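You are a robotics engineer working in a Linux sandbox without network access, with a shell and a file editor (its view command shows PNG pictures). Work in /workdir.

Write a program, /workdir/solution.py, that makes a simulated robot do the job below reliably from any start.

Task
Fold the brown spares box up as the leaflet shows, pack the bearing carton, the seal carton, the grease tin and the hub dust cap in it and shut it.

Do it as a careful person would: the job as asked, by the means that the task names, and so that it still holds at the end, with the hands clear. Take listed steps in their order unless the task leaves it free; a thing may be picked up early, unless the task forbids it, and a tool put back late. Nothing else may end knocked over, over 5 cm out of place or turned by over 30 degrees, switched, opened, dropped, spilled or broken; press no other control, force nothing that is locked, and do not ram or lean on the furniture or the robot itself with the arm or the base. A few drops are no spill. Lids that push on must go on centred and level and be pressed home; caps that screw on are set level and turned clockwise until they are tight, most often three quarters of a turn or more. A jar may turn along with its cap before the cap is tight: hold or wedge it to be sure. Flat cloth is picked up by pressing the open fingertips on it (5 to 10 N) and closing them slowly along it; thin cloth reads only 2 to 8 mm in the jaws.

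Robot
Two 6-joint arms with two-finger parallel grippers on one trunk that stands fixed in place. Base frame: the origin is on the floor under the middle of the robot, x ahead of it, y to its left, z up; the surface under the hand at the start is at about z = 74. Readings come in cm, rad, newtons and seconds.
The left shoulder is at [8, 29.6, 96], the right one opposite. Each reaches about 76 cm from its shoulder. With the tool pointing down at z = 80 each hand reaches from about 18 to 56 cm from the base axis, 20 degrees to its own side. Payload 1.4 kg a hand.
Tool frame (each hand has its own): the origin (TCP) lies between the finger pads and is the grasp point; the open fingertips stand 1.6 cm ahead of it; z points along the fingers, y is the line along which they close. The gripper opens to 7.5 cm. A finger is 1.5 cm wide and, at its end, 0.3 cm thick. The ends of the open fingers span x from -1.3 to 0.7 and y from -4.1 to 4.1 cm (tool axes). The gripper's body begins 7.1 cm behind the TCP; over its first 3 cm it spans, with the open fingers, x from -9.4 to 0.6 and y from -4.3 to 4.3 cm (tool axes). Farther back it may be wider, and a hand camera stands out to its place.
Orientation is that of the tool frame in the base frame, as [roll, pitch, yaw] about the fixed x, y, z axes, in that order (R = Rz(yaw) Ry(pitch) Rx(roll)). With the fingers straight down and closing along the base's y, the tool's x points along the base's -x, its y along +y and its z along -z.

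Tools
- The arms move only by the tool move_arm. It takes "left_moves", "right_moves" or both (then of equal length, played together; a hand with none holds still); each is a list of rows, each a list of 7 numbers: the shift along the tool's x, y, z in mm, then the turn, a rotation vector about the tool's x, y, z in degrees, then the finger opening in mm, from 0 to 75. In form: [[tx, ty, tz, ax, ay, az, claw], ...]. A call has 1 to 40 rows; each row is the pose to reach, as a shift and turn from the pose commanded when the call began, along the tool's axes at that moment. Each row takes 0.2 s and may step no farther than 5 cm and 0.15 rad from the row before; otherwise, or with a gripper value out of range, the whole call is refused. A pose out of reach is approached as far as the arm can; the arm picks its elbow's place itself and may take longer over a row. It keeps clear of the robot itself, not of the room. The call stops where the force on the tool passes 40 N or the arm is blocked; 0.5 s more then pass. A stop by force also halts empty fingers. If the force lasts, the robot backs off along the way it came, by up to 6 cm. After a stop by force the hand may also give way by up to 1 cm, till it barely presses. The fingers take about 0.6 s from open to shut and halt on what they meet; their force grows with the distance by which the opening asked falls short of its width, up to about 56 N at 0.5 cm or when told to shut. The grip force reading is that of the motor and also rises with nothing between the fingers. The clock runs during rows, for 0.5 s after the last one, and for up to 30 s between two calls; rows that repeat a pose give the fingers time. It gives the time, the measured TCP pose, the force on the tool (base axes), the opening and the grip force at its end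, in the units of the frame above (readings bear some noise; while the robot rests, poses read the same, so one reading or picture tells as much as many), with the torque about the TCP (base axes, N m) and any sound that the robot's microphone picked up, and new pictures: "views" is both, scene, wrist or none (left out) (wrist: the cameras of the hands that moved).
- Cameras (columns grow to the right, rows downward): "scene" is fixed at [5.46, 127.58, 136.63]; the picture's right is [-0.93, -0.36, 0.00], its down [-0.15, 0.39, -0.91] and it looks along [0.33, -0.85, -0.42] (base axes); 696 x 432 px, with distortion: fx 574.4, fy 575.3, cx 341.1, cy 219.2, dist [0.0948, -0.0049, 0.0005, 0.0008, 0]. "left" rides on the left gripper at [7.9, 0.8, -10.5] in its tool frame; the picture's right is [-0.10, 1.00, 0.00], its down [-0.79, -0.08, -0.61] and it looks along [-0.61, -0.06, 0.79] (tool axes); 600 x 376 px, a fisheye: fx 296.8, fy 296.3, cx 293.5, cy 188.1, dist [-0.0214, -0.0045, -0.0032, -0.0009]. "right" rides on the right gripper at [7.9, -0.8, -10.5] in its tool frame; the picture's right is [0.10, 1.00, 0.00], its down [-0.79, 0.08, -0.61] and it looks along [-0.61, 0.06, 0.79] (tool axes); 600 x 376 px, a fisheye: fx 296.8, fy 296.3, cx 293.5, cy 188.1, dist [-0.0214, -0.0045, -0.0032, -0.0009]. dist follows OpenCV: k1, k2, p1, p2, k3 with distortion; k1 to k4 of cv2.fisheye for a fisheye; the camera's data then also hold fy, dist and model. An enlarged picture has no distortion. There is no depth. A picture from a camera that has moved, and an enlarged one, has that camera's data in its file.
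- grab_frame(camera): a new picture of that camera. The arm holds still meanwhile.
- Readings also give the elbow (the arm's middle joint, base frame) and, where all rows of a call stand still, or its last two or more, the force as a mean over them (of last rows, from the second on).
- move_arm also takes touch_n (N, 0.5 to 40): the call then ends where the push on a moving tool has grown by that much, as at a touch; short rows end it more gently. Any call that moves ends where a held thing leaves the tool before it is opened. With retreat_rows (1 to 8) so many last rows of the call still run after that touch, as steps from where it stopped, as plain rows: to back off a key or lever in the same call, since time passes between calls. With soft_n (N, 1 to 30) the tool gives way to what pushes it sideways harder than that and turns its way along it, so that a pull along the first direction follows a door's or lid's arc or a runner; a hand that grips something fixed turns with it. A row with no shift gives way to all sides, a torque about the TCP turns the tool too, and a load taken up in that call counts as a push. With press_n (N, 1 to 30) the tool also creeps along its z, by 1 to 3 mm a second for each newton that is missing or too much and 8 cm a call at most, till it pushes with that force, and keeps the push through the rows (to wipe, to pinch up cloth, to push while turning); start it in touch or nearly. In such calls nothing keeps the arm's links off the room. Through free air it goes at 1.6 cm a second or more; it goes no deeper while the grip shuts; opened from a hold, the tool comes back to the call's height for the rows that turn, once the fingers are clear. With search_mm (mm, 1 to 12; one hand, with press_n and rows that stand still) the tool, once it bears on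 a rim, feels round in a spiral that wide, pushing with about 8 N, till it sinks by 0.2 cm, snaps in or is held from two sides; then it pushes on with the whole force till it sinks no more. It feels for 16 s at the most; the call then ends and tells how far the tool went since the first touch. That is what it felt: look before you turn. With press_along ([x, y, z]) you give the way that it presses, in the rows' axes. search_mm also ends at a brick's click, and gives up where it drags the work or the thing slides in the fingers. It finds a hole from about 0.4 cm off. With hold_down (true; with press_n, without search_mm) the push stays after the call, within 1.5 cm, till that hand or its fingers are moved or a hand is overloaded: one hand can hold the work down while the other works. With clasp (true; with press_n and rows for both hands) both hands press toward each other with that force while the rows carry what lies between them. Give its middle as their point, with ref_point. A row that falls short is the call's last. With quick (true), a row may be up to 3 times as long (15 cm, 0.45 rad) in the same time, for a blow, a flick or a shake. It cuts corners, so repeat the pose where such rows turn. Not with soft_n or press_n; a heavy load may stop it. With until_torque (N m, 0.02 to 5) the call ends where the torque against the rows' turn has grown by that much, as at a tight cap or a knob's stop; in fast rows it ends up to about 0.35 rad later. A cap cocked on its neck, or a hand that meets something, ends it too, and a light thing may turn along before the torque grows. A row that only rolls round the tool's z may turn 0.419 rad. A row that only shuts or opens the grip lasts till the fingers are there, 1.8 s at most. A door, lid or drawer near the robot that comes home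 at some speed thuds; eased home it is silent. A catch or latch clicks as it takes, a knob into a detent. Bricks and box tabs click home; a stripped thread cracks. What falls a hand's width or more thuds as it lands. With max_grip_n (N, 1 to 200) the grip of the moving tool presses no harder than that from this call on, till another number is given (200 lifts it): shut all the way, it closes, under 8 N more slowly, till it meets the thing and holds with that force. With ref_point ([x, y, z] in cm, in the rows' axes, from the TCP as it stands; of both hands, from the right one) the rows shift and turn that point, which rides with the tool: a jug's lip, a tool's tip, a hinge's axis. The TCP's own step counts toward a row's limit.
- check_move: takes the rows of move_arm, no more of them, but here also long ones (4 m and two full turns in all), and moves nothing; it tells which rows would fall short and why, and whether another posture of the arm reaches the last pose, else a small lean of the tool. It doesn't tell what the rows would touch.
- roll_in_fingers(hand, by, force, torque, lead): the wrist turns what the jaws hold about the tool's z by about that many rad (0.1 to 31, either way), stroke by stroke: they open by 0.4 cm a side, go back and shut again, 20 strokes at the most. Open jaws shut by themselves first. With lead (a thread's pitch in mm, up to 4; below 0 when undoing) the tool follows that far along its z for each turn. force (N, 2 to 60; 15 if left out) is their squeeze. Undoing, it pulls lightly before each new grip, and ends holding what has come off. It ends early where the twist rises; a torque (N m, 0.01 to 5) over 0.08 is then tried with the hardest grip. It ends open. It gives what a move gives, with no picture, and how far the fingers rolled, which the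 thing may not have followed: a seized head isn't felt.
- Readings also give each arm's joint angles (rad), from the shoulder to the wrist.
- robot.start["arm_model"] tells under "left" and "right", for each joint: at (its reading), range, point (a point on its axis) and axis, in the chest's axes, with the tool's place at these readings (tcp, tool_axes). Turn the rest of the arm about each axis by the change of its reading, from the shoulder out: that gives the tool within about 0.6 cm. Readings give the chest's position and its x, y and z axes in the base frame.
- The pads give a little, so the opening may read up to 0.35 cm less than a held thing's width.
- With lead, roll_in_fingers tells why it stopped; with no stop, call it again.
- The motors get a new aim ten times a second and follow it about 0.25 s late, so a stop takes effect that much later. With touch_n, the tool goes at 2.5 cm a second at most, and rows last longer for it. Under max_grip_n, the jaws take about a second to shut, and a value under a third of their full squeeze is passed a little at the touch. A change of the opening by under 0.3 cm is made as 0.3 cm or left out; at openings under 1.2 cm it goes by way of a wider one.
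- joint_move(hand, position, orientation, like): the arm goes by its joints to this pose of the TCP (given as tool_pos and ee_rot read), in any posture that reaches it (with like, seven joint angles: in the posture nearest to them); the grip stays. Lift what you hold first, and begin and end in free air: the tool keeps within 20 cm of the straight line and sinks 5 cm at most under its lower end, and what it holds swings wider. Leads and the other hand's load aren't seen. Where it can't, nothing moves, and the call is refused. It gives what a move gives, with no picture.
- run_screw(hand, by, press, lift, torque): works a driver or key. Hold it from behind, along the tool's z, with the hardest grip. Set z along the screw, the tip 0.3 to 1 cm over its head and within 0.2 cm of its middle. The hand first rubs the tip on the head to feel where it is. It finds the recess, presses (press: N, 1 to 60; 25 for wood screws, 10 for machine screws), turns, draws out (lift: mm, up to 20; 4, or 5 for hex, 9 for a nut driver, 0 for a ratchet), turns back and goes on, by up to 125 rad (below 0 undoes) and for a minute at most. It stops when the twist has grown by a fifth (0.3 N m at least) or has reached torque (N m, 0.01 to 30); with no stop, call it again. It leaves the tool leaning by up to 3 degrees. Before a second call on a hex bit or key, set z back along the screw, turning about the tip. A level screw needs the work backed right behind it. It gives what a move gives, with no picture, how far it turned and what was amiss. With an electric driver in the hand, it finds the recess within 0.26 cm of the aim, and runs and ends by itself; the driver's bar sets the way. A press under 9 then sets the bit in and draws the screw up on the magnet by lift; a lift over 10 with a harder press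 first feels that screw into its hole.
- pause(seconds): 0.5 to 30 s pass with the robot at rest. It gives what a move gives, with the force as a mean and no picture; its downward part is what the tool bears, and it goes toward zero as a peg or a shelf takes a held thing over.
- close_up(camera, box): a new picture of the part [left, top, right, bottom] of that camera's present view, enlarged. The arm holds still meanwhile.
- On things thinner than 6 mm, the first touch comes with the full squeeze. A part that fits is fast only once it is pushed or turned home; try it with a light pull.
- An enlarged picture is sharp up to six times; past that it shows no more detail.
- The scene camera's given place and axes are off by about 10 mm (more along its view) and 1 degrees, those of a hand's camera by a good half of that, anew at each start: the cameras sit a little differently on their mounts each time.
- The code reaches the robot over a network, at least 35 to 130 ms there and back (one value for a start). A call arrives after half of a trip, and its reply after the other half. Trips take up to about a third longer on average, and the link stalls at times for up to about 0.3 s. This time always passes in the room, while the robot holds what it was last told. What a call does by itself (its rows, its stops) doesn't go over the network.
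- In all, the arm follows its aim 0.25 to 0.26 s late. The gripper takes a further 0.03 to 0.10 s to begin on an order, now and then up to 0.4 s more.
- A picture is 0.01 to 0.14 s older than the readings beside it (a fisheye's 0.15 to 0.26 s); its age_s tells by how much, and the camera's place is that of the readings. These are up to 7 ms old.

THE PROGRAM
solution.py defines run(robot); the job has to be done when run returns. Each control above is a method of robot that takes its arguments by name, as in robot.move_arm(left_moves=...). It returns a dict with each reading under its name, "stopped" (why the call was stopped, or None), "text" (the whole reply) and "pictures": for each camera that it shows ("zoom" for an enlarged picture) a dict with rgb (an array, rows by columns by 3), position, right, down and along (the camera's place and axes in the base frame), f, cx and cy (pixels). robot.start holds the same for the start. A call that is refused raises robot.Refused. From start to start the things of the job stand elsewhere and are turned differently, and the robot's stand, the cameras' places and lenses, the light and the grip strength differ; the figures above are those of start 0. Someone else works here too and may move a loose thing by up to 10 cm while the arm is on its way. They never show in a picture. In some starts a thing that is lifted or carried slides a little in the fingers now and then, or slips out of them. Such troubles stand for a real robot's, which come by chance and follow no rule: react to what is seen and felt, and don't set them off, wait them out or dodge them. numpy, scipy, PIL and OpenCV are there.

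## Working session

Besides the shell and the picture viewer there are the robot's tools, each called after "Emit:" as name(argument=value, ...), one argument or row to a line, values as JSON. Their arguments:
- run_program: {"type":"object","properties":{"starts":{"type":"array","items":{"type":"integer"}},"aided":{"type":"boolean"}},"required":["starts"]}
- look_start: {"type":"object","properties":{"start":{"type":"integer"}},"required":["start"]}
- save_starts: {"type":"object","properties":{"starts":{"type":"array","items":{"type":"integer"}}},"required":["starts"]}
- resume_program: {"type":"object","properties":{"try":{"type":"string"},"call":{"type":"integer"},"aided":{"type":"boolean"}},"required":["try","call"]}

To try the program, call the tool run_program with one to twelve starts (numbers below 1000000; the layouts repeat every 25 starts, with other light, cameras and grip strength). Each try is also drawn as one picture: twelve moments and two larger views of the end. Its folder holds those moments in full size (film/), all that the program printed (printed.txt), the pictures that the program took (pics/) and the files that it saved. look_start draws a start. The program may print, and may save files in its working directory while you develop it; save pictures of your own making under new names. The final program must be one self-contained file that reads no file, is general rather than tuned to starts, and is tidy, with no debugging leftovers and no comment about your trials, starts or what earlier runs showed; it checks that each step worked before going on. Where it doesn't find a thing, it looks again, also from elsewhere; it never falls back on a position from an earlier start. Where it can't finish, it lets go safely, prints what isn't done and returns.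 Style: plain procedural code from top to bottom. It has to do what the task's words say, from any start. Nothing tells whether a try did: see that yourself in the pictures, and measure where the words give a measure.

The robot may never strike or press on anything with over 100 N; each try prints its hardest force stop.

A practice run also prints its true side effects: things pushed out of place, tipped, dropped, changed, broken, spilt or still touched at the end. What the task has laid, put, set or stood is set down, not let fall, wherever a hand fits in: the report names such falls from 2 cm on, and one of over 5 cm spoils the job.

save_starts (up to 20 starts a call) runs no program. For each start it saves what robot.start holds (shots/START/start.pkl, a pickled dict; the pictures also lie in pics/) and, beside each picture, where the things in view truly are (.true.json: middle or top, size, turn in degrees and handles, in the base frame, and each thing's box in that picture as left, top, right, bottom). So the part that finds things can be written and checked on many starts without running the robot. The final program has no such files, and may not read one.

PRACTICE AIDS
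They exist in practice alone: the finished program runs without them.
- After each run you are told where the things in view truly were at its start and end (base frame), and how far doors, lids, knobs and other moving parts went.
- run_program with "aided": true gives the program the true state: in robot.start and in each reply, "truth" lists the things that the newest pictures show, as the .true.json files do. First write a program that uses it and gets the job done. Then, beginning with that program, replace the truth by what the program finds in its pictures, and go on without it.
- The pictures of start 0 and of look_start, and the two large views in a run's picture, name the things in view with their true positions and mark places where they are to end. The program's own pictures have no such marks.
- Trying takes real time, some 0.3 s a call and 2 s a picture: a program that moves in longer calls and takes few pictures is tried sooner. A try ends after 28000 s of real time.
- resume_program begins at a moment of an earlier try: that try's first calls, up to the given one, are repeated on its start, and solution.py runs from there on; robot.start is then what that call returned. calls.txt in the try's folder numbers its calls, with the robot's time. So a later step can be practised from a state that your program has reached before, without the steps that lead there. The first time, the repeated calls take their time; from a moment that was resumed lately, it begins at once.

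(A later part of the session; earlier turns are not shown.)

```bash
cd /workdir && cat src/b_see.py
```

```text
# ---------------------------------------------------------------- the box as hinged panels

def box_panels():
    """Each panel's parent, the middle of its crease, the way out from the crease, its length and its corners, all flat."""
    def both(half):
        return half + [(-x, y) for x, y in half[::-1]]

    rows = [("floor", None, (0, 0), Y, both([(8.65, -9.15), (8.65, 9.15)])),
            ("front wall", "floor", (0, -9.15), -Y, both([(8.8, -14.47), (8.8, -9.15)])),
            ("wall top", "front wall", (0, -14.47), -Y, both([(8.36, -15.13), (8.8, -14.47)])),
            ("inner wall", "wall top", (0, -15.13), -Y, both([(3.0, -20.24), (3.2, -20.54), (6.33, -20.54), (6.53, -20.24),
                                                              (8.09, -20.24), (8.36, -15.13)])),
            ("back wall", "floor", (0, 9.15), Y, both([(8.63, 9.15), (8.63, 14.46)])),
            ("lid", "back wall", (0, 14.46), Y, both([(8.24, 14.46), (8.24, 31.75)])),
            ("lid flap", "lid", (0, 31.75), Y, both([(7.77, 31.75), (6.57, 36.3)]))]
    for side, s in (("near", 1), ("far", -1)):
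        ear = [(9, 8.82), (13.77, 8.82), (13.77, 12.83), (12.77, 14.8), (9, 14.8)]
        wing = [(8.17, 15.14), (9, 15.34), (10, 15.93), (10.9, 16.97), (12.7, 20.13), (12.7, 29.43), (8.17, 31.02)]
        for name, parent, crease, out, corners in [
                ("side", "floor", (8.65, 0), X, [(8.65, -8.82), (13.95, -8.82), (13.95, 8.82), (8.65, 8.82)]),
                ("front ear", side + " side", (11.4, -8.82), -Y, [(x, -y) for x, y in ear[::-1]]),
                ("back ear", side + " side", (11.4, 8.82), Y, ear), ("lid wing", "lid", (8.17, 24.8), X, wing)]:
            rows.append((f"{side} {name}", parent, (s * crease[0], crease[1]), out * [s, 1, 1],
                         [(s * x, y) for x, y in corners[::s]]))
    panels = {}
    for name, parent, crease, out, corners in rows:
        crease, corners = np.r_[crease, 0.15], np.c_[corners, np.full(len(corners), 0.15)]
        length = {"wall top": 5.77, "inner wall": 5.11}.get(name, np.max((corners - crease) @ out))
        outline = corners[:, :2].astype(np.float32)
        grid = product(*(np.arange(low, high, 1.2) for low, high in zip(outline.min(0), outline.max(0))))
        dots = [(x, y, 0.15) for x, y in grid if cv2.pointPolygonTest(outline, (float(x), float(y)), False) > 0]
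        for a, b in zip(corners, np.roll(corners, 1, 0)):
            dots += list(np.linspace(a, b, int(np.linalg.norm(b - a)) + 1, endpoint=False))
        panels[name] = dict(parent=parent, crease=crease, out=out, axis=np.cross(out, Z), length=length, corners=corners,
                            dots=np.array(dots), slab=np.vstack([corners - 0.15 * Z, corners + 0.15 * Z]))
    return panels


PANELS = box_panels()
BOX = {}
PARTS = {"bearing carton": dict(width=5.4, height=2.0, square=True), "seal carton": dict(width=5.6, height=1.8, square=True),
         "grease tin": dict(width=5.0, height=2.1, square=False), "hub dust cap": dict(width=5.0, height=2.2, square=False)}


def box_frame(place=None):
    return on_table(*(BOX["place"] if place is None else place)) @ np.diag([BOX["mirror"], 1, 1, 1])


def from_box(way):
    return box_frame()[:3, :3] @ way


def panel_frames(angles):
    """What carries each panel from its flat place to its folded place, in the box frame."""
    frames = {None: np.eye(4)}
    for name, panel in PANELS.items():
        rotation = turn(panel["axis"] * np.radians(angles[name]))
        frames[name] = frames[panel["parent"]] @ pose(panel["crease"] - rotation @ panel["crease"], rotation)
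    return frames


def part_corners(name, place):
    part = PARTS[name]
    turns = np.radians(np.arange(45, 360, 90) if part["square"] else np.arange(0, 360, 15))
    rim = part["width"] / (2 ** 0.5 if part["square"] else 2) * np.c_[np.cos(turns), np.sin(turns), 0 * turns]
    return carry(on_table(*place), np.vstack([rim, rim + part["height"] * Z]))


def obstacles(but=None):
    """Points on everything that stands on the table, in the base frame."""
    points = [[(200, 0, 0)]]
    if "place" in BOX:
        frames = panel_frames(BOX["angles"])
        points += [carry(box_frame() @ frames[name], panel["dots"]) for name, panel in PANELS.items()]
    for name, part in PARTS.items():
        if "place" in part and name not in (but, STATE.get("taking")):
            top = np.split(part_corners(name, part["place"]), 2)[1]
            points += [np.linspace(top, np.roll(top, shift, 0), 6).reshape(-1, 3) for shift in (1, len(top) // 2)]
    return np.vstack(points)


# ---------------------------------------------------------------- cameras

def camera_pose(picture):
    u, _, v = np.linalg.svd(np.array([picture["right"], picture["down"], picture["along"]], float).T)
    return pose(picture["position"], u @ v)


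def project(picture, camera, points):
    local = (np.asarray(points, float) - camera[:3, 3]) @ camera[:3, :3]
    k = picture.get("dist")
    if picture.get("model") == "fisheye":
        radius = np.hypot(local[..., 0], local[..., 1]) + 1e-9
        angle = np.arctan2(radius, local[..., 2])
        a = np.minimum(angle, 1.1) ** 2
        x, y = (local[..., i] * angle * (1 + a * (k[0] + a * (k[1] + a * (k[2] + a * k[3])))) / radius for i in (0, 1))
    else:
        x, y = (local[..., i] / np.maximum(local[..., 2], 1e-3) for i in (0, 1))
        if k is not None and len(k):
            a = np.minimum(x * x + y * y, 2)
            gain = 1 + a * (k[0] + a * (k[1] + a * k[4]))
            x, y = x * gain + 2 * k[2] * x * y + k[3] * (a + 2 * x * x), y * gain + k[2] * (a + 2 * y * y) + 2 * k[3] * x * y
    return np.stack([picture["f"] * x + picture["cx"], picture.get("fy", picture["f"]) * y + picture["cy"]], -1)


def camera_now(hand):
    if hand == "scene": return STATE["scene"]  # dev
    return tool_now(hand) @ ARM[hand]["mount"]


def snap(hand):
    """A new picture from a hand's camera, with the camera's best known pose."""
    return dict(call("grab_frame", camera=hand)["pictures"][hand], camera=camera_now(hand))


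def enlarge(hand, points):
    """An enlarged picture of the part of a camera's view that holds the points."""
    whole = STATE["robot"].start["pictures"][hand]
    height, width = whole["rgb"].shape[:2]
    pixels = project(whole, camera_now(hand), points)
    low = np.clip(pixels.min(0), 0, [width - 40, height - 40])
    high = np.clip(pixels.max(0), low + 40, [width, height])
    picture = call("close_up", camera=hand, box=[*map(int, low), *map(int, high)])["pictures"]["zoom"]
    return dict(picture, camera=camera_now(hand))


def top_view(picture, xs, ys, z):
    """The picture as laid on the level plane at height z, indexed by x and y; black where it doesn't reach."""
    grid = np.stack([*np.meshgrid(xs, ys, indexing="ij"), np.full((len(xs), len(ys)), z)], -1)
    pixels = project(picture, picture["camera"], grid).astype(np.float32)
    return cv2.remap(picture["rgb"], pixels[..., 0], pixels[..., 1], cv2.INTER_LINEAR)


def card_and_table(rgb):
    r, g, b = np.moveaxis(rgb.astype(np.float32), -1, 0)
    card = (r > 1.18 * b) & (g > 1.06 * b) & (r > 1.04 * g) & (r < 1.6 * g) & (r > 50)
    return card, (b > 1.12 * r) & (b > 40)


# ---------------------------------------------------------------- the flat blank and the calibration of the arms

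HALF_OUTLINE = np.array([
    (0, -20.24), (3.0, -20.24), (3.2, -20.54), (6.33, -20.54), (6.53, -20.24), (8.09, -20.24), (8.36, -15.13),
    (8.8, -14.6), (9, -14.8), (12.77, -14.8), (13.77, -12.83), (13.77, -8.82), (13.95, -8.82), (13.95, 8.82),
    (13.77, 8.82), (13.77, 12.83), (12.77, 14.8), (9, 14.8), (9, 15.34), (10, 15.93), (10.9, 16.97), (12.7, 20.13),
    (12.7, 29.43), (8.25, 31.02), (8.24, 31.75), (7.77, 31.75), (6.57, 36.3), (0, 36.3)])
OUTLINE = np.vstack([HALF_OUTLINE, HALF_OUTLINE[::-1] * [-1, 1]])


def outline_samples():
    points, normals = [], []
    for a, b in zip(OUTLINE, OUTLINE[1:]):
        for distance in np.arange(0.4, np.linalg.norm(b - a) - 0.3, 0.5):
            along = unit(b - a)
            x, y = a + distance * along
            if not (8.9 < abs(x) < 10.5 and 14 < y < 17):
                points.append([x, y, 0.3])
                normals.append([along[1], -along[0], 0])
    return np.array(points), np.array(normals)


def outline_edges(picture, camera, reach):
    """Where the card meets the table, within reach pixels of the outline; camera is in the box frame."""
    warmth = gaussian_filter(picture["rgb"][..., 0].astype(np.float32) - picture["rgb"][..., 2], 0.7)
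    points, normals = outline_samples()
    points[np.sum((camera[:3, 3] - points) * normals, 1) > 0, 2] = 0.17
    pixels = project(picture, camera, points)
    along = project(picture, camera, points + 0.05 * np.cross(Z, normals)) - pixels
    across = along[:, ::-1] * [1, -1] / (np.linalg.norm(along, axis=1)[:, None] + 1e-9)
    across *= np.sign(np.sum((project(picture, camera, points + 0.05 * normals) - pixels) * across, 1))[:, None]
    offsets = np.arange(-reach - 3, reach + 3.01, 0.5)
    scan = pixels[:, None] + across[:, None] * offsets[:, None]
    value = map_coordinates(warmth, [scan[..., 1], scan[..., 0]], order=1, cval=np.nan)
    drop = np.nan_to_num(np.where((value[:, :-12] > 15) & (value[:, 12:] < -10), value[:, 4:-8] - value[:, 8:-4], 0))
    best = np.clip(drop.argmax(1), 1, drop.shape[1] - 2)
    before, peak, after = (drop[np.arange(len(best)), best + i] for i in (-1, 0, 1))
    found = (peak > 18) & (peak >= before) & (peak >= after)
    offset = offsets[best + 6] + 0.25 * (before - after) / np.minimum(before - 2 * peak + after, -1e-6)
    return points[found], (pixels + across * offset[:, None])[found], across[found]


def fit_camera(picture, guess, reaches=(40, 30, 20, 10, 5, 3, 2)):
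    """The camera's pose in the box frame from the flat blank's outline, its covariance and the edges that fit."""
    six = np.zeros(6)
    for reach in reaches:
        points, pixels, across = outline_edges(picture, guess @ nudge(six), reach)

        def misses(six):
            return np.r_[np.sum((project(picture, guess @ nudge(six), points) - pixels) * across, 1),
                         0.2 * six[:3], 4 * six[3:]]

        fit = least_squares(misses, six, loss="cauchy", f_scale=max(reach / 5, 0.5))
        six = fit.x
    return guess @ nudge(six), 0.6 * np.linalg.inv(fit.jac.T @ fit.jac), int(np.sum(np.abs(fit.fun[:-6]) < 0.8))


def search_blank(picture):
    """The camera's pose in the box frame, with no guess of where the blank lies, and the edges that fit."""
    xs, ys = np.arange(-15, 110, 0.8), np.arange(-85, 85, 0.8)
    card, table = card_and_table(top_view(picture, xs, ys, TABLE + 0.3))
    seen = card.astype(np.float32) - table
    hits = []
    for yaw in range(0, 360, 4):
        shape = np.zeros((91, 91), np.uint8)
        corners = (OUTLINE - [0, 8]) @ about(Z, yaw)[:2, :2].T / 0.8 + 45
        cv2.fillPoly(shape, [np.round(corners[:, ::-1]).astype(np.int32)], 1)
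        score = cv2.matchTemplate(seen, 2 * shape.astype(np.float32) - cv2.dilate(shape, np.ones((9, 9))), cv2.TM_CCORR)
        i, j = np.unravel_index(score.argmax(), score.shape)
        hits.append((score.max(), yaw, on_table(xs[i + 45], ys[j + 45], yaw) @ pose(-8 * Y)))
    best = max(hits, key=lambda hit: hit[0])
    turned = max((hit for hit in hits if abs(wrap(hit[1] - best[1])) > 150), key=lambda hit: hit[0])
    fits = [fit_camera(picture, inverse(hit[2]) @ picture["camera"]) for hit in (best, turned)]
    return max(fits, key=lambda fit: fit[2])


def find_fingertips(hand):
    """Correct the camera's place on the hand by where the open fingertips show against the card."""
    mount, half = ARM[hand]["mount"], opening(hand) / 2 + 0.156
    tips = np.array([[0.55, -half, 1.43], [0.55, half, 1.43]])
    picture = enlarge(hand, carry(tool_now(hand), [tip + [dx, dy, 0] for tip in tips for dx in (-3, 3) for dy in (-2, 2)]))
    red = gaussian_filter(picture["rgb"][..., 0].astype(np.float32), 1.0)
    scale, seen = picture["f"] / 14, []
    card = card_and_table(cv2.blur(picture["rgb"], (5, 5)))[0]
    _, labels = cv2.connectedComponents(cv2.morphologyEx((~card).astype(np.uint8), cv2.MORPH_OPEN, np.ones((7, 7))))
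    for column, row in project(picture, mount, tips):
        left, top = max(int(column - 2.2 * scale), 0), max(int(row - 2.2 * scale), 0)
        part = labels[top:int(row + 2.2 * scale), left:int(column + 2.2 * scale)]
        rows, columns = np.nonzero(part == np.bincount(part[-1], minlength=2)[1:].argmax() + 1)
        if len(rows) < 200 or rows.min() < 0.4 * scale:
            return False
        left, top = left + int(columns[rows.argmin()] - 0.4 * scale), top + int(rows.min() - 0.3 * scale)
        part = red[top:top + int(0.9 * scale), max(left, 0):left + int(0.9 * scale)]
        dark, bright = np.percentile(part, 5), np.median(part[:int(0.2 * scale)])
        rows, columns = np.nonzero(part < (dark + bright) / 2)
        if bright < 1.4 * dark or left < 0 or rows.min() < 2:
            return False
        end = rows < rows.min() + 0.2 * scale
        seen.append([left + columns[end].mean(), top + rows[end].mean()])
    fit = least_squares(lambda six: np.r_[(project(picture, mount @ nudge(six), tips) - seen).ravel() / 0.5,
                                          six[:3] / 0.8, six[3:] / 0.008], np.zeros(6))
    if fit.cost < 15:
        ARM[hand]["mount"] = mount @ nudge(fit.x)
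        for view in STATE["views"]:
            view["age"] = 0
        adjust()
    return fit.cost < 15


def adjust():
    """Fit the errors of both arms and the blank's places to all views of the flat blank."""
    views, places = STATE["views"], STATE["places"]
    size = np.r_[ERROR_SIZE, ERROR_SIZE, np.tile([30.0, 30.0, 60.0], len(places))]
    values = np.r_[ARM["left"]["errors"], ARM["right"]["errors"], np.ravel(places)]
    mean = np.r_[np.zeros(60), np.ravel(places)]

    def miss(view, values):
        hand, first = view["hand"], 30 * HANDS.index(view["hand"])
        camera = true_tool(hand, view["q"], view["lean"], values[first:first + 30]) @ ARM[hand]["mount"]
        off = inverse(on_table(*values[60:].reshape(-1, 3)[view["place"]]) @ view["camera"]) @ camera
        return view["weight"] @ np.r_[off[:3, 3], turn_vector(off[:3, :3])]

    for _ in range(3):
        normal, pull = np.diag(size ** -2), (mean - values) / size ** 2
        for view in views:
            first, now = 30 * HANDS.index(view["hand"]), miss(view, values)
            if "slope" not in view or view["age"] < 6:
                view["slope"] = np.zeros((6, 33))
                view["free"] = np.r_[first:first + 30, 60 + 3 * view["place"] + np.arange(3)]
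                for k, index in enumerate(view["free"]):
                    view["slope"][:, k] = (miss(view, values + 1e-5 * (np.arange(len(values)) == index)) - now) / 1e-5
            view["age"] += 1
            view["miss"] = np.linalg.norm(now)
            trust = 1 / (1 + (view["miss"] / 5) ** 2) if view["age"] > 2 else 1
            normal[np.ix_(view["free"], view["free"])] += trust * view["slope"].T @ view["slope"]
            pull[view["free"]] -= trust * view["slope"].T @ now
        values = values + np.linalg.solve(normal, pull)
    ARM["left"]["errors"], ARM["right"]["errors"] = values[:30], values[30:60]
    places[:] = values[60:].reshape(-1, 3).tolist()
    BOX["place"] = np.array(places[-1])
    for hand in HANDS:
        ARM[hand]["aim"] = true_tool(hand, ARM[hand]["q"], 0)


def sight_blank(hand):
    """Add a view of the flat blank to the calibration. A blank that has moved gets a new place."""
    picture, places = snap(hand), STATE["places"]
    known = sum(view["hand"] == hand for view in STATE["views"])
    camera, spread, edges = fit_camera(picture, inverse(box_frame()) @ picture["camera"]) if places else (None, None, 0)
    if edges < 110:
        camera, spread, edges = max((camera, spread, edges), search_blank(picture), key=lambda fit: fit[2])
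    if edges < 70:
        return False
    frame = picture["camera"] @ inverse(camera)
    if not places or (known >= 3 and gap(frame, box_frame())[0] > 2.0):
        places.append([frame[0, 3], frame[1, 3], np.degrees(np.arctan2(frame[1, 0], frame[0, 0]))])
    spread = spread + np.diag(np.r_[[0.05] * 3, [0.0015] * 3] ** 2)
    STATE["views"].append(dict(hand=hand, q=read_joints(hand), lean=read_lean(hand), camera=camera, age=0,
                               place=len(places) - 1, weight=np.linalg.cholesky(np.linalg.inv(spread)).T))
    adjust()
    return True


def learn_friction(hand):
    arm = ARM[hand]
    lag = (joint_angles(hand, arm["command"]) - read_joints(hand)) * arm["lean"]
    arm["lags"].append(np.where(np.abs(arm["lean"]) == 1, lag, arm["friction"]))
    arm["friction"] = np.clip(0.92 * np.median(arm["lags"], 0), 0.002, 0.04)


def calibrate():
    """Look at the flat blank from several postures of each arm, and at the fingertips."""
    STATE.update(views=[], places=[])
    STATE["scene"] = camera_pose(STATE["robot"].start["pictures"]["scene"])  # dev
    BOX.update(angles=dict.fromkeys(PANELS, 0.0), mirror=1, pinched=set())
    for hand in HANDS:
        ARM[hand]["mount"] = inverse(read_tool(hand)) @ camera_pose(STATE["robot"].start["pictures"][hand])
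        ARM[hand]["lags"] = [ARM[hand]["friction"]]
    for hand in HANDS:
        swing(hand, rest_pose(hand), 75)
    postures = [((32, 10, 99), 0, 0, 35), ((36, 2, 90), 10, 0, 0), ((42, 12, 88), 15, 20, 75),
                ((40, -4, 87), 25, -20, -60), ((30, 4, 86), 0, -25, 20), ((44, 4, 88), 35, 25, -20),
                ((40, 14, 86), 5, -15, -70), ((36, -6, 88), 20, 10, 85)]
    for hand in HANDS:
        s = SIDE[hand]
        for (x, y, z), lean_out, lean_side, roll in postures:
            swing(hand, hand_pose(hand, [x, y * s, z], lean_out, lean_side * s, roll * s), rest=2)
            learn_friction(hand)
            sight_blank(hand)
        if sum(view["hand"] == hand for view in STATE["views"]) < 5:
            raise Failed("the flat box was not found")
        for y in (1, 23, 4, 20):
            spot = carry(box_frame(), y * Y)
            away = spot - [6, 30 * s, TABLE]
            lean_out = np.clip(3 * (np.linalg.norm(away) - 42), 0, 45)
            tip = spot + 5 * (np.cos(np.radians(lean_out + 30)) * Z - np.sin(np.radians(lean_out + 30)) * unit(away))
            goal = hand_pose(hand, tip + 1.5 * Z, lean_out)
            if slack(solve(hand, goal)) > 0.03:
                swing(hand, raised(goal, 4))
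                go({hand: [goal]}, rest=2)
                found = find_fingertips(hand)
                sight_blank(hand)
                go({hand: [raised(goal, 5)]})
                if found:
                    break
        else:
            raise Failed(f"the {hand} fingertips were not seen")
        swing(hand, rest_pose(hand))
    BOX["mirror"] = 1 if np.cos(np.radians(BOX["place"][2])) < 0 else -1
    BOX["hands"] = HANDS[::BOX["mirror"]]
```

```bash
cd /workdir && cat src/c_find.py
```

```text
# ---------------------------------------------------------------- following the box while it is folded

PLAIN = dict(f=300.0, cx=400.0, cy=230.0)


def plain_view(hand):
    """A new picture with straight lines kept straight, and which of its pixels show the room rather than the fingers."""
    picture, arm = snap(hand), ARM[hand]
    if "unwarp" not in arm:
        rays = np.stack([*np.meshgrid(np.arange(800) - PLAIN["cx"], np.arange(460) - PLAIN["cy"]), np.full((460, 800), PLAIN["f"])], -1)
        arm["unwarp"] = project(picture, np.eye(4), rays).astype(np.float32)
    free = cv2.remap(np.ones(picture["rgb"].shape[:2], np.uint8), arm["unwarp"], None, cv2.INTER_NEAREST)
    for finger in np.split(finger_balls(opening(hand)), 2):
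        points = [ball[:3] + ball[3] * way for ball in finger for way in (X, Y, Z, -X, -Y, -Z, 1.7 * np.sign(ball[1]) * Y + X)]
        cv2.fillConvexPoly(free, cv2.convexHull(project(PLAIN, arm["mount"], points).astype(np.int32)), 0)
    free[380:] = 0
    return dict(PLAIN, rgb=cv2.remap(picture["rgb"], arm["unwarp"], None, cv2.INTER_LINEAR), free=cv2.erode(free, np.ones((5, 5))),
                camera=picture["camera"])


def ramp(value, low, high):
    return np.clip((value - low) / (high - low), 0, 1)


def box_view(hand):
    """A plain view with +1 where it shows card and -1 where it shows the table; the parts are left out."""
    view = plain_view(hand)
    for name, part in PARTS.items():
        if "place" in part:
            outline = project(view, view["camera"], part_corners(name, part["place"]))
            cv2.fillConvexPoly(view["free"], cv2.convexHull(np.clip(outline, -3000, 3000).astype(np.int32)), 0)
    r, g, b = np.moveaxis(cv2.blur(view["rgb"].astype(np.float32), (3, 3)), -1, 0)
    warmth = (r - b) / (r + b + 20)
    view["signs"] = (ramp(warmth, 0.05, 0.13) * (r < 1.9 * g) - ramp(-warmth, 0.02, 0.08)) * view["free"]
    return view


def cover(signs, outlines):
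    """The sum of the signs under convex outlines (pixels), and the number of pixels there."""
    mask = np.zeros(signs.shape, np.uint8)
    for outline in outlines:
        cv2.fillConvexPoly(mask, cv2.convexHull((16 * np.clip(outline, -3000, 3000)).astype(np.int32)), 1, shift=4)
    area = cv2.countNonZero(mask)
    return cv2.mean(signs, mask)[0] * area, area


def box_cover(views, place, angles, key="signs"):
    frames, frame = panel_frames(angles), box_frame(place)
    slabs = [carry(frame @ frames[name], panel["slab"]) for name, panel in PANELS.items()]
    cuts = np.cumsum([len(slab) for slab in slabs])[:-1]
    return sum(cover(view[key], np.split(project(view, view["camera"], np.vstack(slabs)), cuts))[0] for view in views)


def climb(score, best, steps, rounds):
    """Raise a score by trying steps along each number, halving the steps in each round."""
    best, steps = np.array(best, float), np.diag(steps)
    value = score(best)
    for _ in range(rounds):
        before = None
        while before is None or np.any(before != best):
            before = best
            for step in [*steps, *-steps, None]:
                trial = 2 * best - before if step is None else best + step
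                new = score(trial)
                if new > value:
                    best, value = trial, new
        steps = steps / 2
    return best, value


def fit_box(views, names=()):
    """The box's place and the angles of the named panels that match its outline in the views best."""
    frame, known = on_table(*BOX["place"]), np.array([BOX["angles"][name] for name in names])

    def state(values):
        middle = carry(frame, [values[0], values[1] + 6, 0])
        yaw = BOX["place"][2] + values[2]
        return np.r_[(middle - about(Z, yaw) @ (6 * Y))[:2], yaw], {**BOX["angles"], **dict(zip(names, values[3:]))}

    def score(values):
        return box_cover(views, *state(values)) - 2 * np.abs(values[3:] - known).sum() - 15 * np.abs(values[:3]).sum()

    values = climb(lambda place: score(np.r_[place, known]), np.zeros(3), (3, 3, 8), 4)[0]
    values = np.r_[values, known]
    for i in [*range(3, len(values))] * 2:
        values = max([values] + [np.r_[values[:i], angle, values[i + 1:]] for angle in range(-18, 110, 6)], key=score)
    return state(climb(score, values, (0.4, 0.4, 1.2) + (4,) * len(names), 4)[0])


def viewpoint(hand, target, height, distances):
    """A free pose from which a hand's camera sees a point at a slant, above its fingers."""
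    things = cKDTree(obstacles())
    for distance, turned in product(distances, (0, -25, 25)):
        heading = about(Z, bearing(hand, target) + turned * SIDE[hand])
        rotation = heading @ about(Y, 20 - np.degrees(np.arctan2(distance, height))) @ DOWN
        tool = pose(target + height * Z - distance * heading @ X, rotation) @ pose(-ARM[hand]["mount"][:3, 3])
        q = solve(hand, tool)
        if slack(q) > 0.1 and clearance(hand, q, 7.5, things)[0] > 2:
            return tool
    return rest_pose(hand)


def look(*names):
    """Look at the box with both hands' cameras; update its place and the angles of the named panels."""
    for height in (30, 38, 24):
        views = []
        for hand in sorted(HANDS, key=lambda hand: ARM[hand]["aim"][2, 3]):
            swing(hand, viewpoint(hand, carry(box_frame(), (0, 6, 3)), height, (26, 32, 20, 38, 14, 8, 2)), rest=2)
            views.append(box_view(hand))
        place, angles = fit_box(views, names)
        seen = box_cover([dict(view, free=view["free"].astype(np.float32)) for view in views], place, angles, "free")
        share = box_cover(views, place, angles) / max(seen, 1)
        judge(views, names, place, angles, share)  # dev
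        if seen > 20000 and share > 0.7:
            BOX.update(place=place, angles=angles)
            return
    raise Failed("the box was not found")


def check_box(hand):
    """Make sure by one picture that the box still lies where it was seen."""
    view = box_view(hand)
    place, angles = fit_box([view])
    gain = box_cover([view], place, angles) - box_cover([view], BOX["place"], angles)
    print(f"    check {hand} {np.round(place - BOX['place'], 1)} gain {gain:.0f}")  # dev
    if gain > 3000 and np.linalg.norm((place - BOX["place"]) * (1, 1, 0.3)) > 1.2:
        raise Failed("the box has moved")


# ---------------------------------------------------------------- finding the parts

def part_maps(view, xs, ys, slope):
    """On a level grid: where the view reaches, what isn't bare table, what isn't card either, and each part's colour."""
    eye, grid = view["camera"][:3, 3], np.stack(np.meshgrid(xs, ys, indexing="ij"), -1)
    rgb = cv2.GaussianBlur(top_view(view, xs, ys, TABLE + 1.5).astype(np.float32), (0, 0), 0.7)
    free = top_view(dict(view, rgb=view["free"].astype(np.float32)), xs, ys, TABLE + 1.5) > 0.99
    free &= np.linalg.norm(grid - eye[:2], axis=-1) < slope * (eye[2] - TABLE)
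    free = cv2.erode(free.astype(np.uint8), np.ones((3, 3))) > 0
    r, g, b = np.moveaxis(rgb, -1, 0)
    light = r + g + b + 30
    tone = np.stack([(r - b) / light, (2 * g - r - b) / light, 0.12 * np.log(light)], -1)
    card, table = card_and_table(rgb)
    table &= free
    usual = np.median(tone[table], 0) if table.any() else np.zeros(3)
    coarse = (int(np.ptp(ys) / 1.5), int(np.ptp(xs) / 1.5))
    ground = median_filter(cv2.resize(np.where(table[..., None], tone, usual), coarse, interpolation=cv2.INTER_AREA), (11, 11, 1))
    warm, green, bright = np.moveaxis(tone - cv2.resize(ground, (len(ys), len(xs))), -1, 0)
    busy = ramp(np.sqrt(warm ** 2 + green ** 2 + np.maximum(bright, 0) ** 2), 0.025, 0.05)
    card &= cKDTree(box_dots()[:, :2]).query(grid, distance_upper_bound=6)[0] < 6
    card = cv2.dilate(cv2.morphologyEx(card.astype(np.uint8), cv2.MORPH_OPEN, np.ones((5, 5))), np.ones((3, 3)))
    maps = dict(zip(PARTS, [ramp(-tone[..., 1], 0.08, 0.16) * (r > b), ramp(-warm, 0.04, 0.1), ramp(green, 0.08, 0.2)]))
    maps["hub dust cap"] = 0.3 * ramp(bright, 0.02, 0.06) - sum(maps.values())
    maps.update(free=1, busy=busy, thing=busy * (1 - card))
    return {key: (layer * free).astype(np.float32) for key, layer in maps.items()}


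def blob_score(name, maps, step):
    """How much each place looks like a part: a patch of its size and colour with bare ground round it."""
    radius = np.hypot(*np.meshgrid(*[np.arange(-int(6 / step), int(6 / step) + 1) * step] * 2))
    rim = 4.5 if PARTS[name]["square"] else 3.6

    def mean(key, where):
        kernel = (where / where.sum()).astype(np.float32)
        weight, total = (cv2.filter2D(sum(layers[k] for layers in maps), -1, kernel, borderType=cv2.BORDER_CONSTANT) for k in ("free", key))
        return total / np.maximum(weight, 0.8)

    ring = mean("thing", (radius > rim) & (radius < rim + 1.3))
    return mean("thing", radius < 2.2) - 2.5 * ring + np.minimum(2 * mean(name, radius < 3.2), 0.5)


def survey():
    """Look over the table from several places; note where it is bare and where the parts that are not yet packed lie."""
    xs, ys, maps = np.arange(14, 86, 0.4), np.arange(-72, 72, 0.4), []
    for hand in HANDS:
        to_rest(OTHER[hand])
        for x, y, lean, heading in ((26, 42, 1, 10), (26, 14, 1, 0), (44, 10, 14, 0), (44, 40, 14, 5)):
            tip = [x, y * SIDE[hand], 99]
            swing(hand, hand_pose(hand, tip, lean, 0, heading * SIDE[hand] - bearing(hand, tip)), 75, rest=2)
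            maps.append(part_maps(plain_view(hand), xs, ys, 1.7))
    to_rest(HANDS[-1])
    grid = np.stack(np.meshgrid(xs, ys, indexing="ij"), -1)
    taken = np.zeros(grid.shape[:2], bool)
    for name, part in PARTS.items():
        if "packed" not in part:
            score = np.where(taken, 0, blob_score(name, maps, 0.4))
            best = np.unravel_index(score.argmax(), score.shape)
            print(f"  survey {name} {grid[best].round(1)} {score[best]:.2f} next {score[np.linalg.norm(grid - grid[best], axis=-1) > 5].max():.2f}")  # dev
            if score[best] < 0.6:
                raise Failed(f"the {name} was not found")
            part["place"] = np.r_[grid[best], 0]
        taken |= np.linalg.norm(grid - part["place"][:2], axis=-1) < 5
    busy = 2 * sum(layers["busy"] for layers in maps) >= sum(layers["free"] for layers in maps)
    STATE["busy"] = cKDTree(grid[(median_filter(busy, 5)) & ~taken])


def sight_part(name, search):
    """Measure a part's place in one picture of its hand's camera, searching round the known place or only at it."""
    part, step = PARTS[name], 0.15
    view, start = plain_view(part["hand"]), part["place"]
    xs, ys = (np.arange(-16, 16, step) + start[i] for i in (0, 1))
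    maps, grid = part_maps(view, xs, ys, 6), np.stack(np.meshgrid(xs, ys, indexing="ij"), -1)
    signs, eye = 2 * maps["thing"] - maps["free"], view["camera"][:3, 3]

    def covered(place):
        rays = part_corners(name, place) - eye
        spots = eye + rays * (TABLE + 1.5 - eye[2]) / rays[:, 2:]
        return cover(signs, [(spots[:, 1::-1] - (ys[0], xs[0])) / step])

    if search:
        score = blob_score(name, [maps], step) - 0.01 * np.linalg.norm(grid - start[:2], axis=-1)
        start = np.r_[grid[np.unravel_index(score.argmax(), score.shape)], 0]
    place, value = max((climb(lambda place: covered(place)[0], start + turned * Z, (0.6, 0.6, 10), 4)
                        for turned in ((0, 30, 60) if search and part["square"] else (0,))), key=lambda fit: fit[1])
    judge_part(name, view, place, score.max() if search else 0, value / max(covered(place)[1], 1))  # dev
    if value < 0.4 * covered(place)[1] or (score.max() < 0.6 if search else np.linalg.norm((place - start)[:2]) > 2):
        return False
    part["place"] = place
    return True


def find_part(name):
    """Look down on a part from above and measure its place."""
    hand = PARTS[name]["hand"]
    swing(hand, viewpoint(hand, np.r_[PARTS[name]["place"][:2], TABLE + 1], 30, (10, 15, 20, 25, 30, 36, 4)), 75, rest=2)
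    return sight_part(name, True)
```

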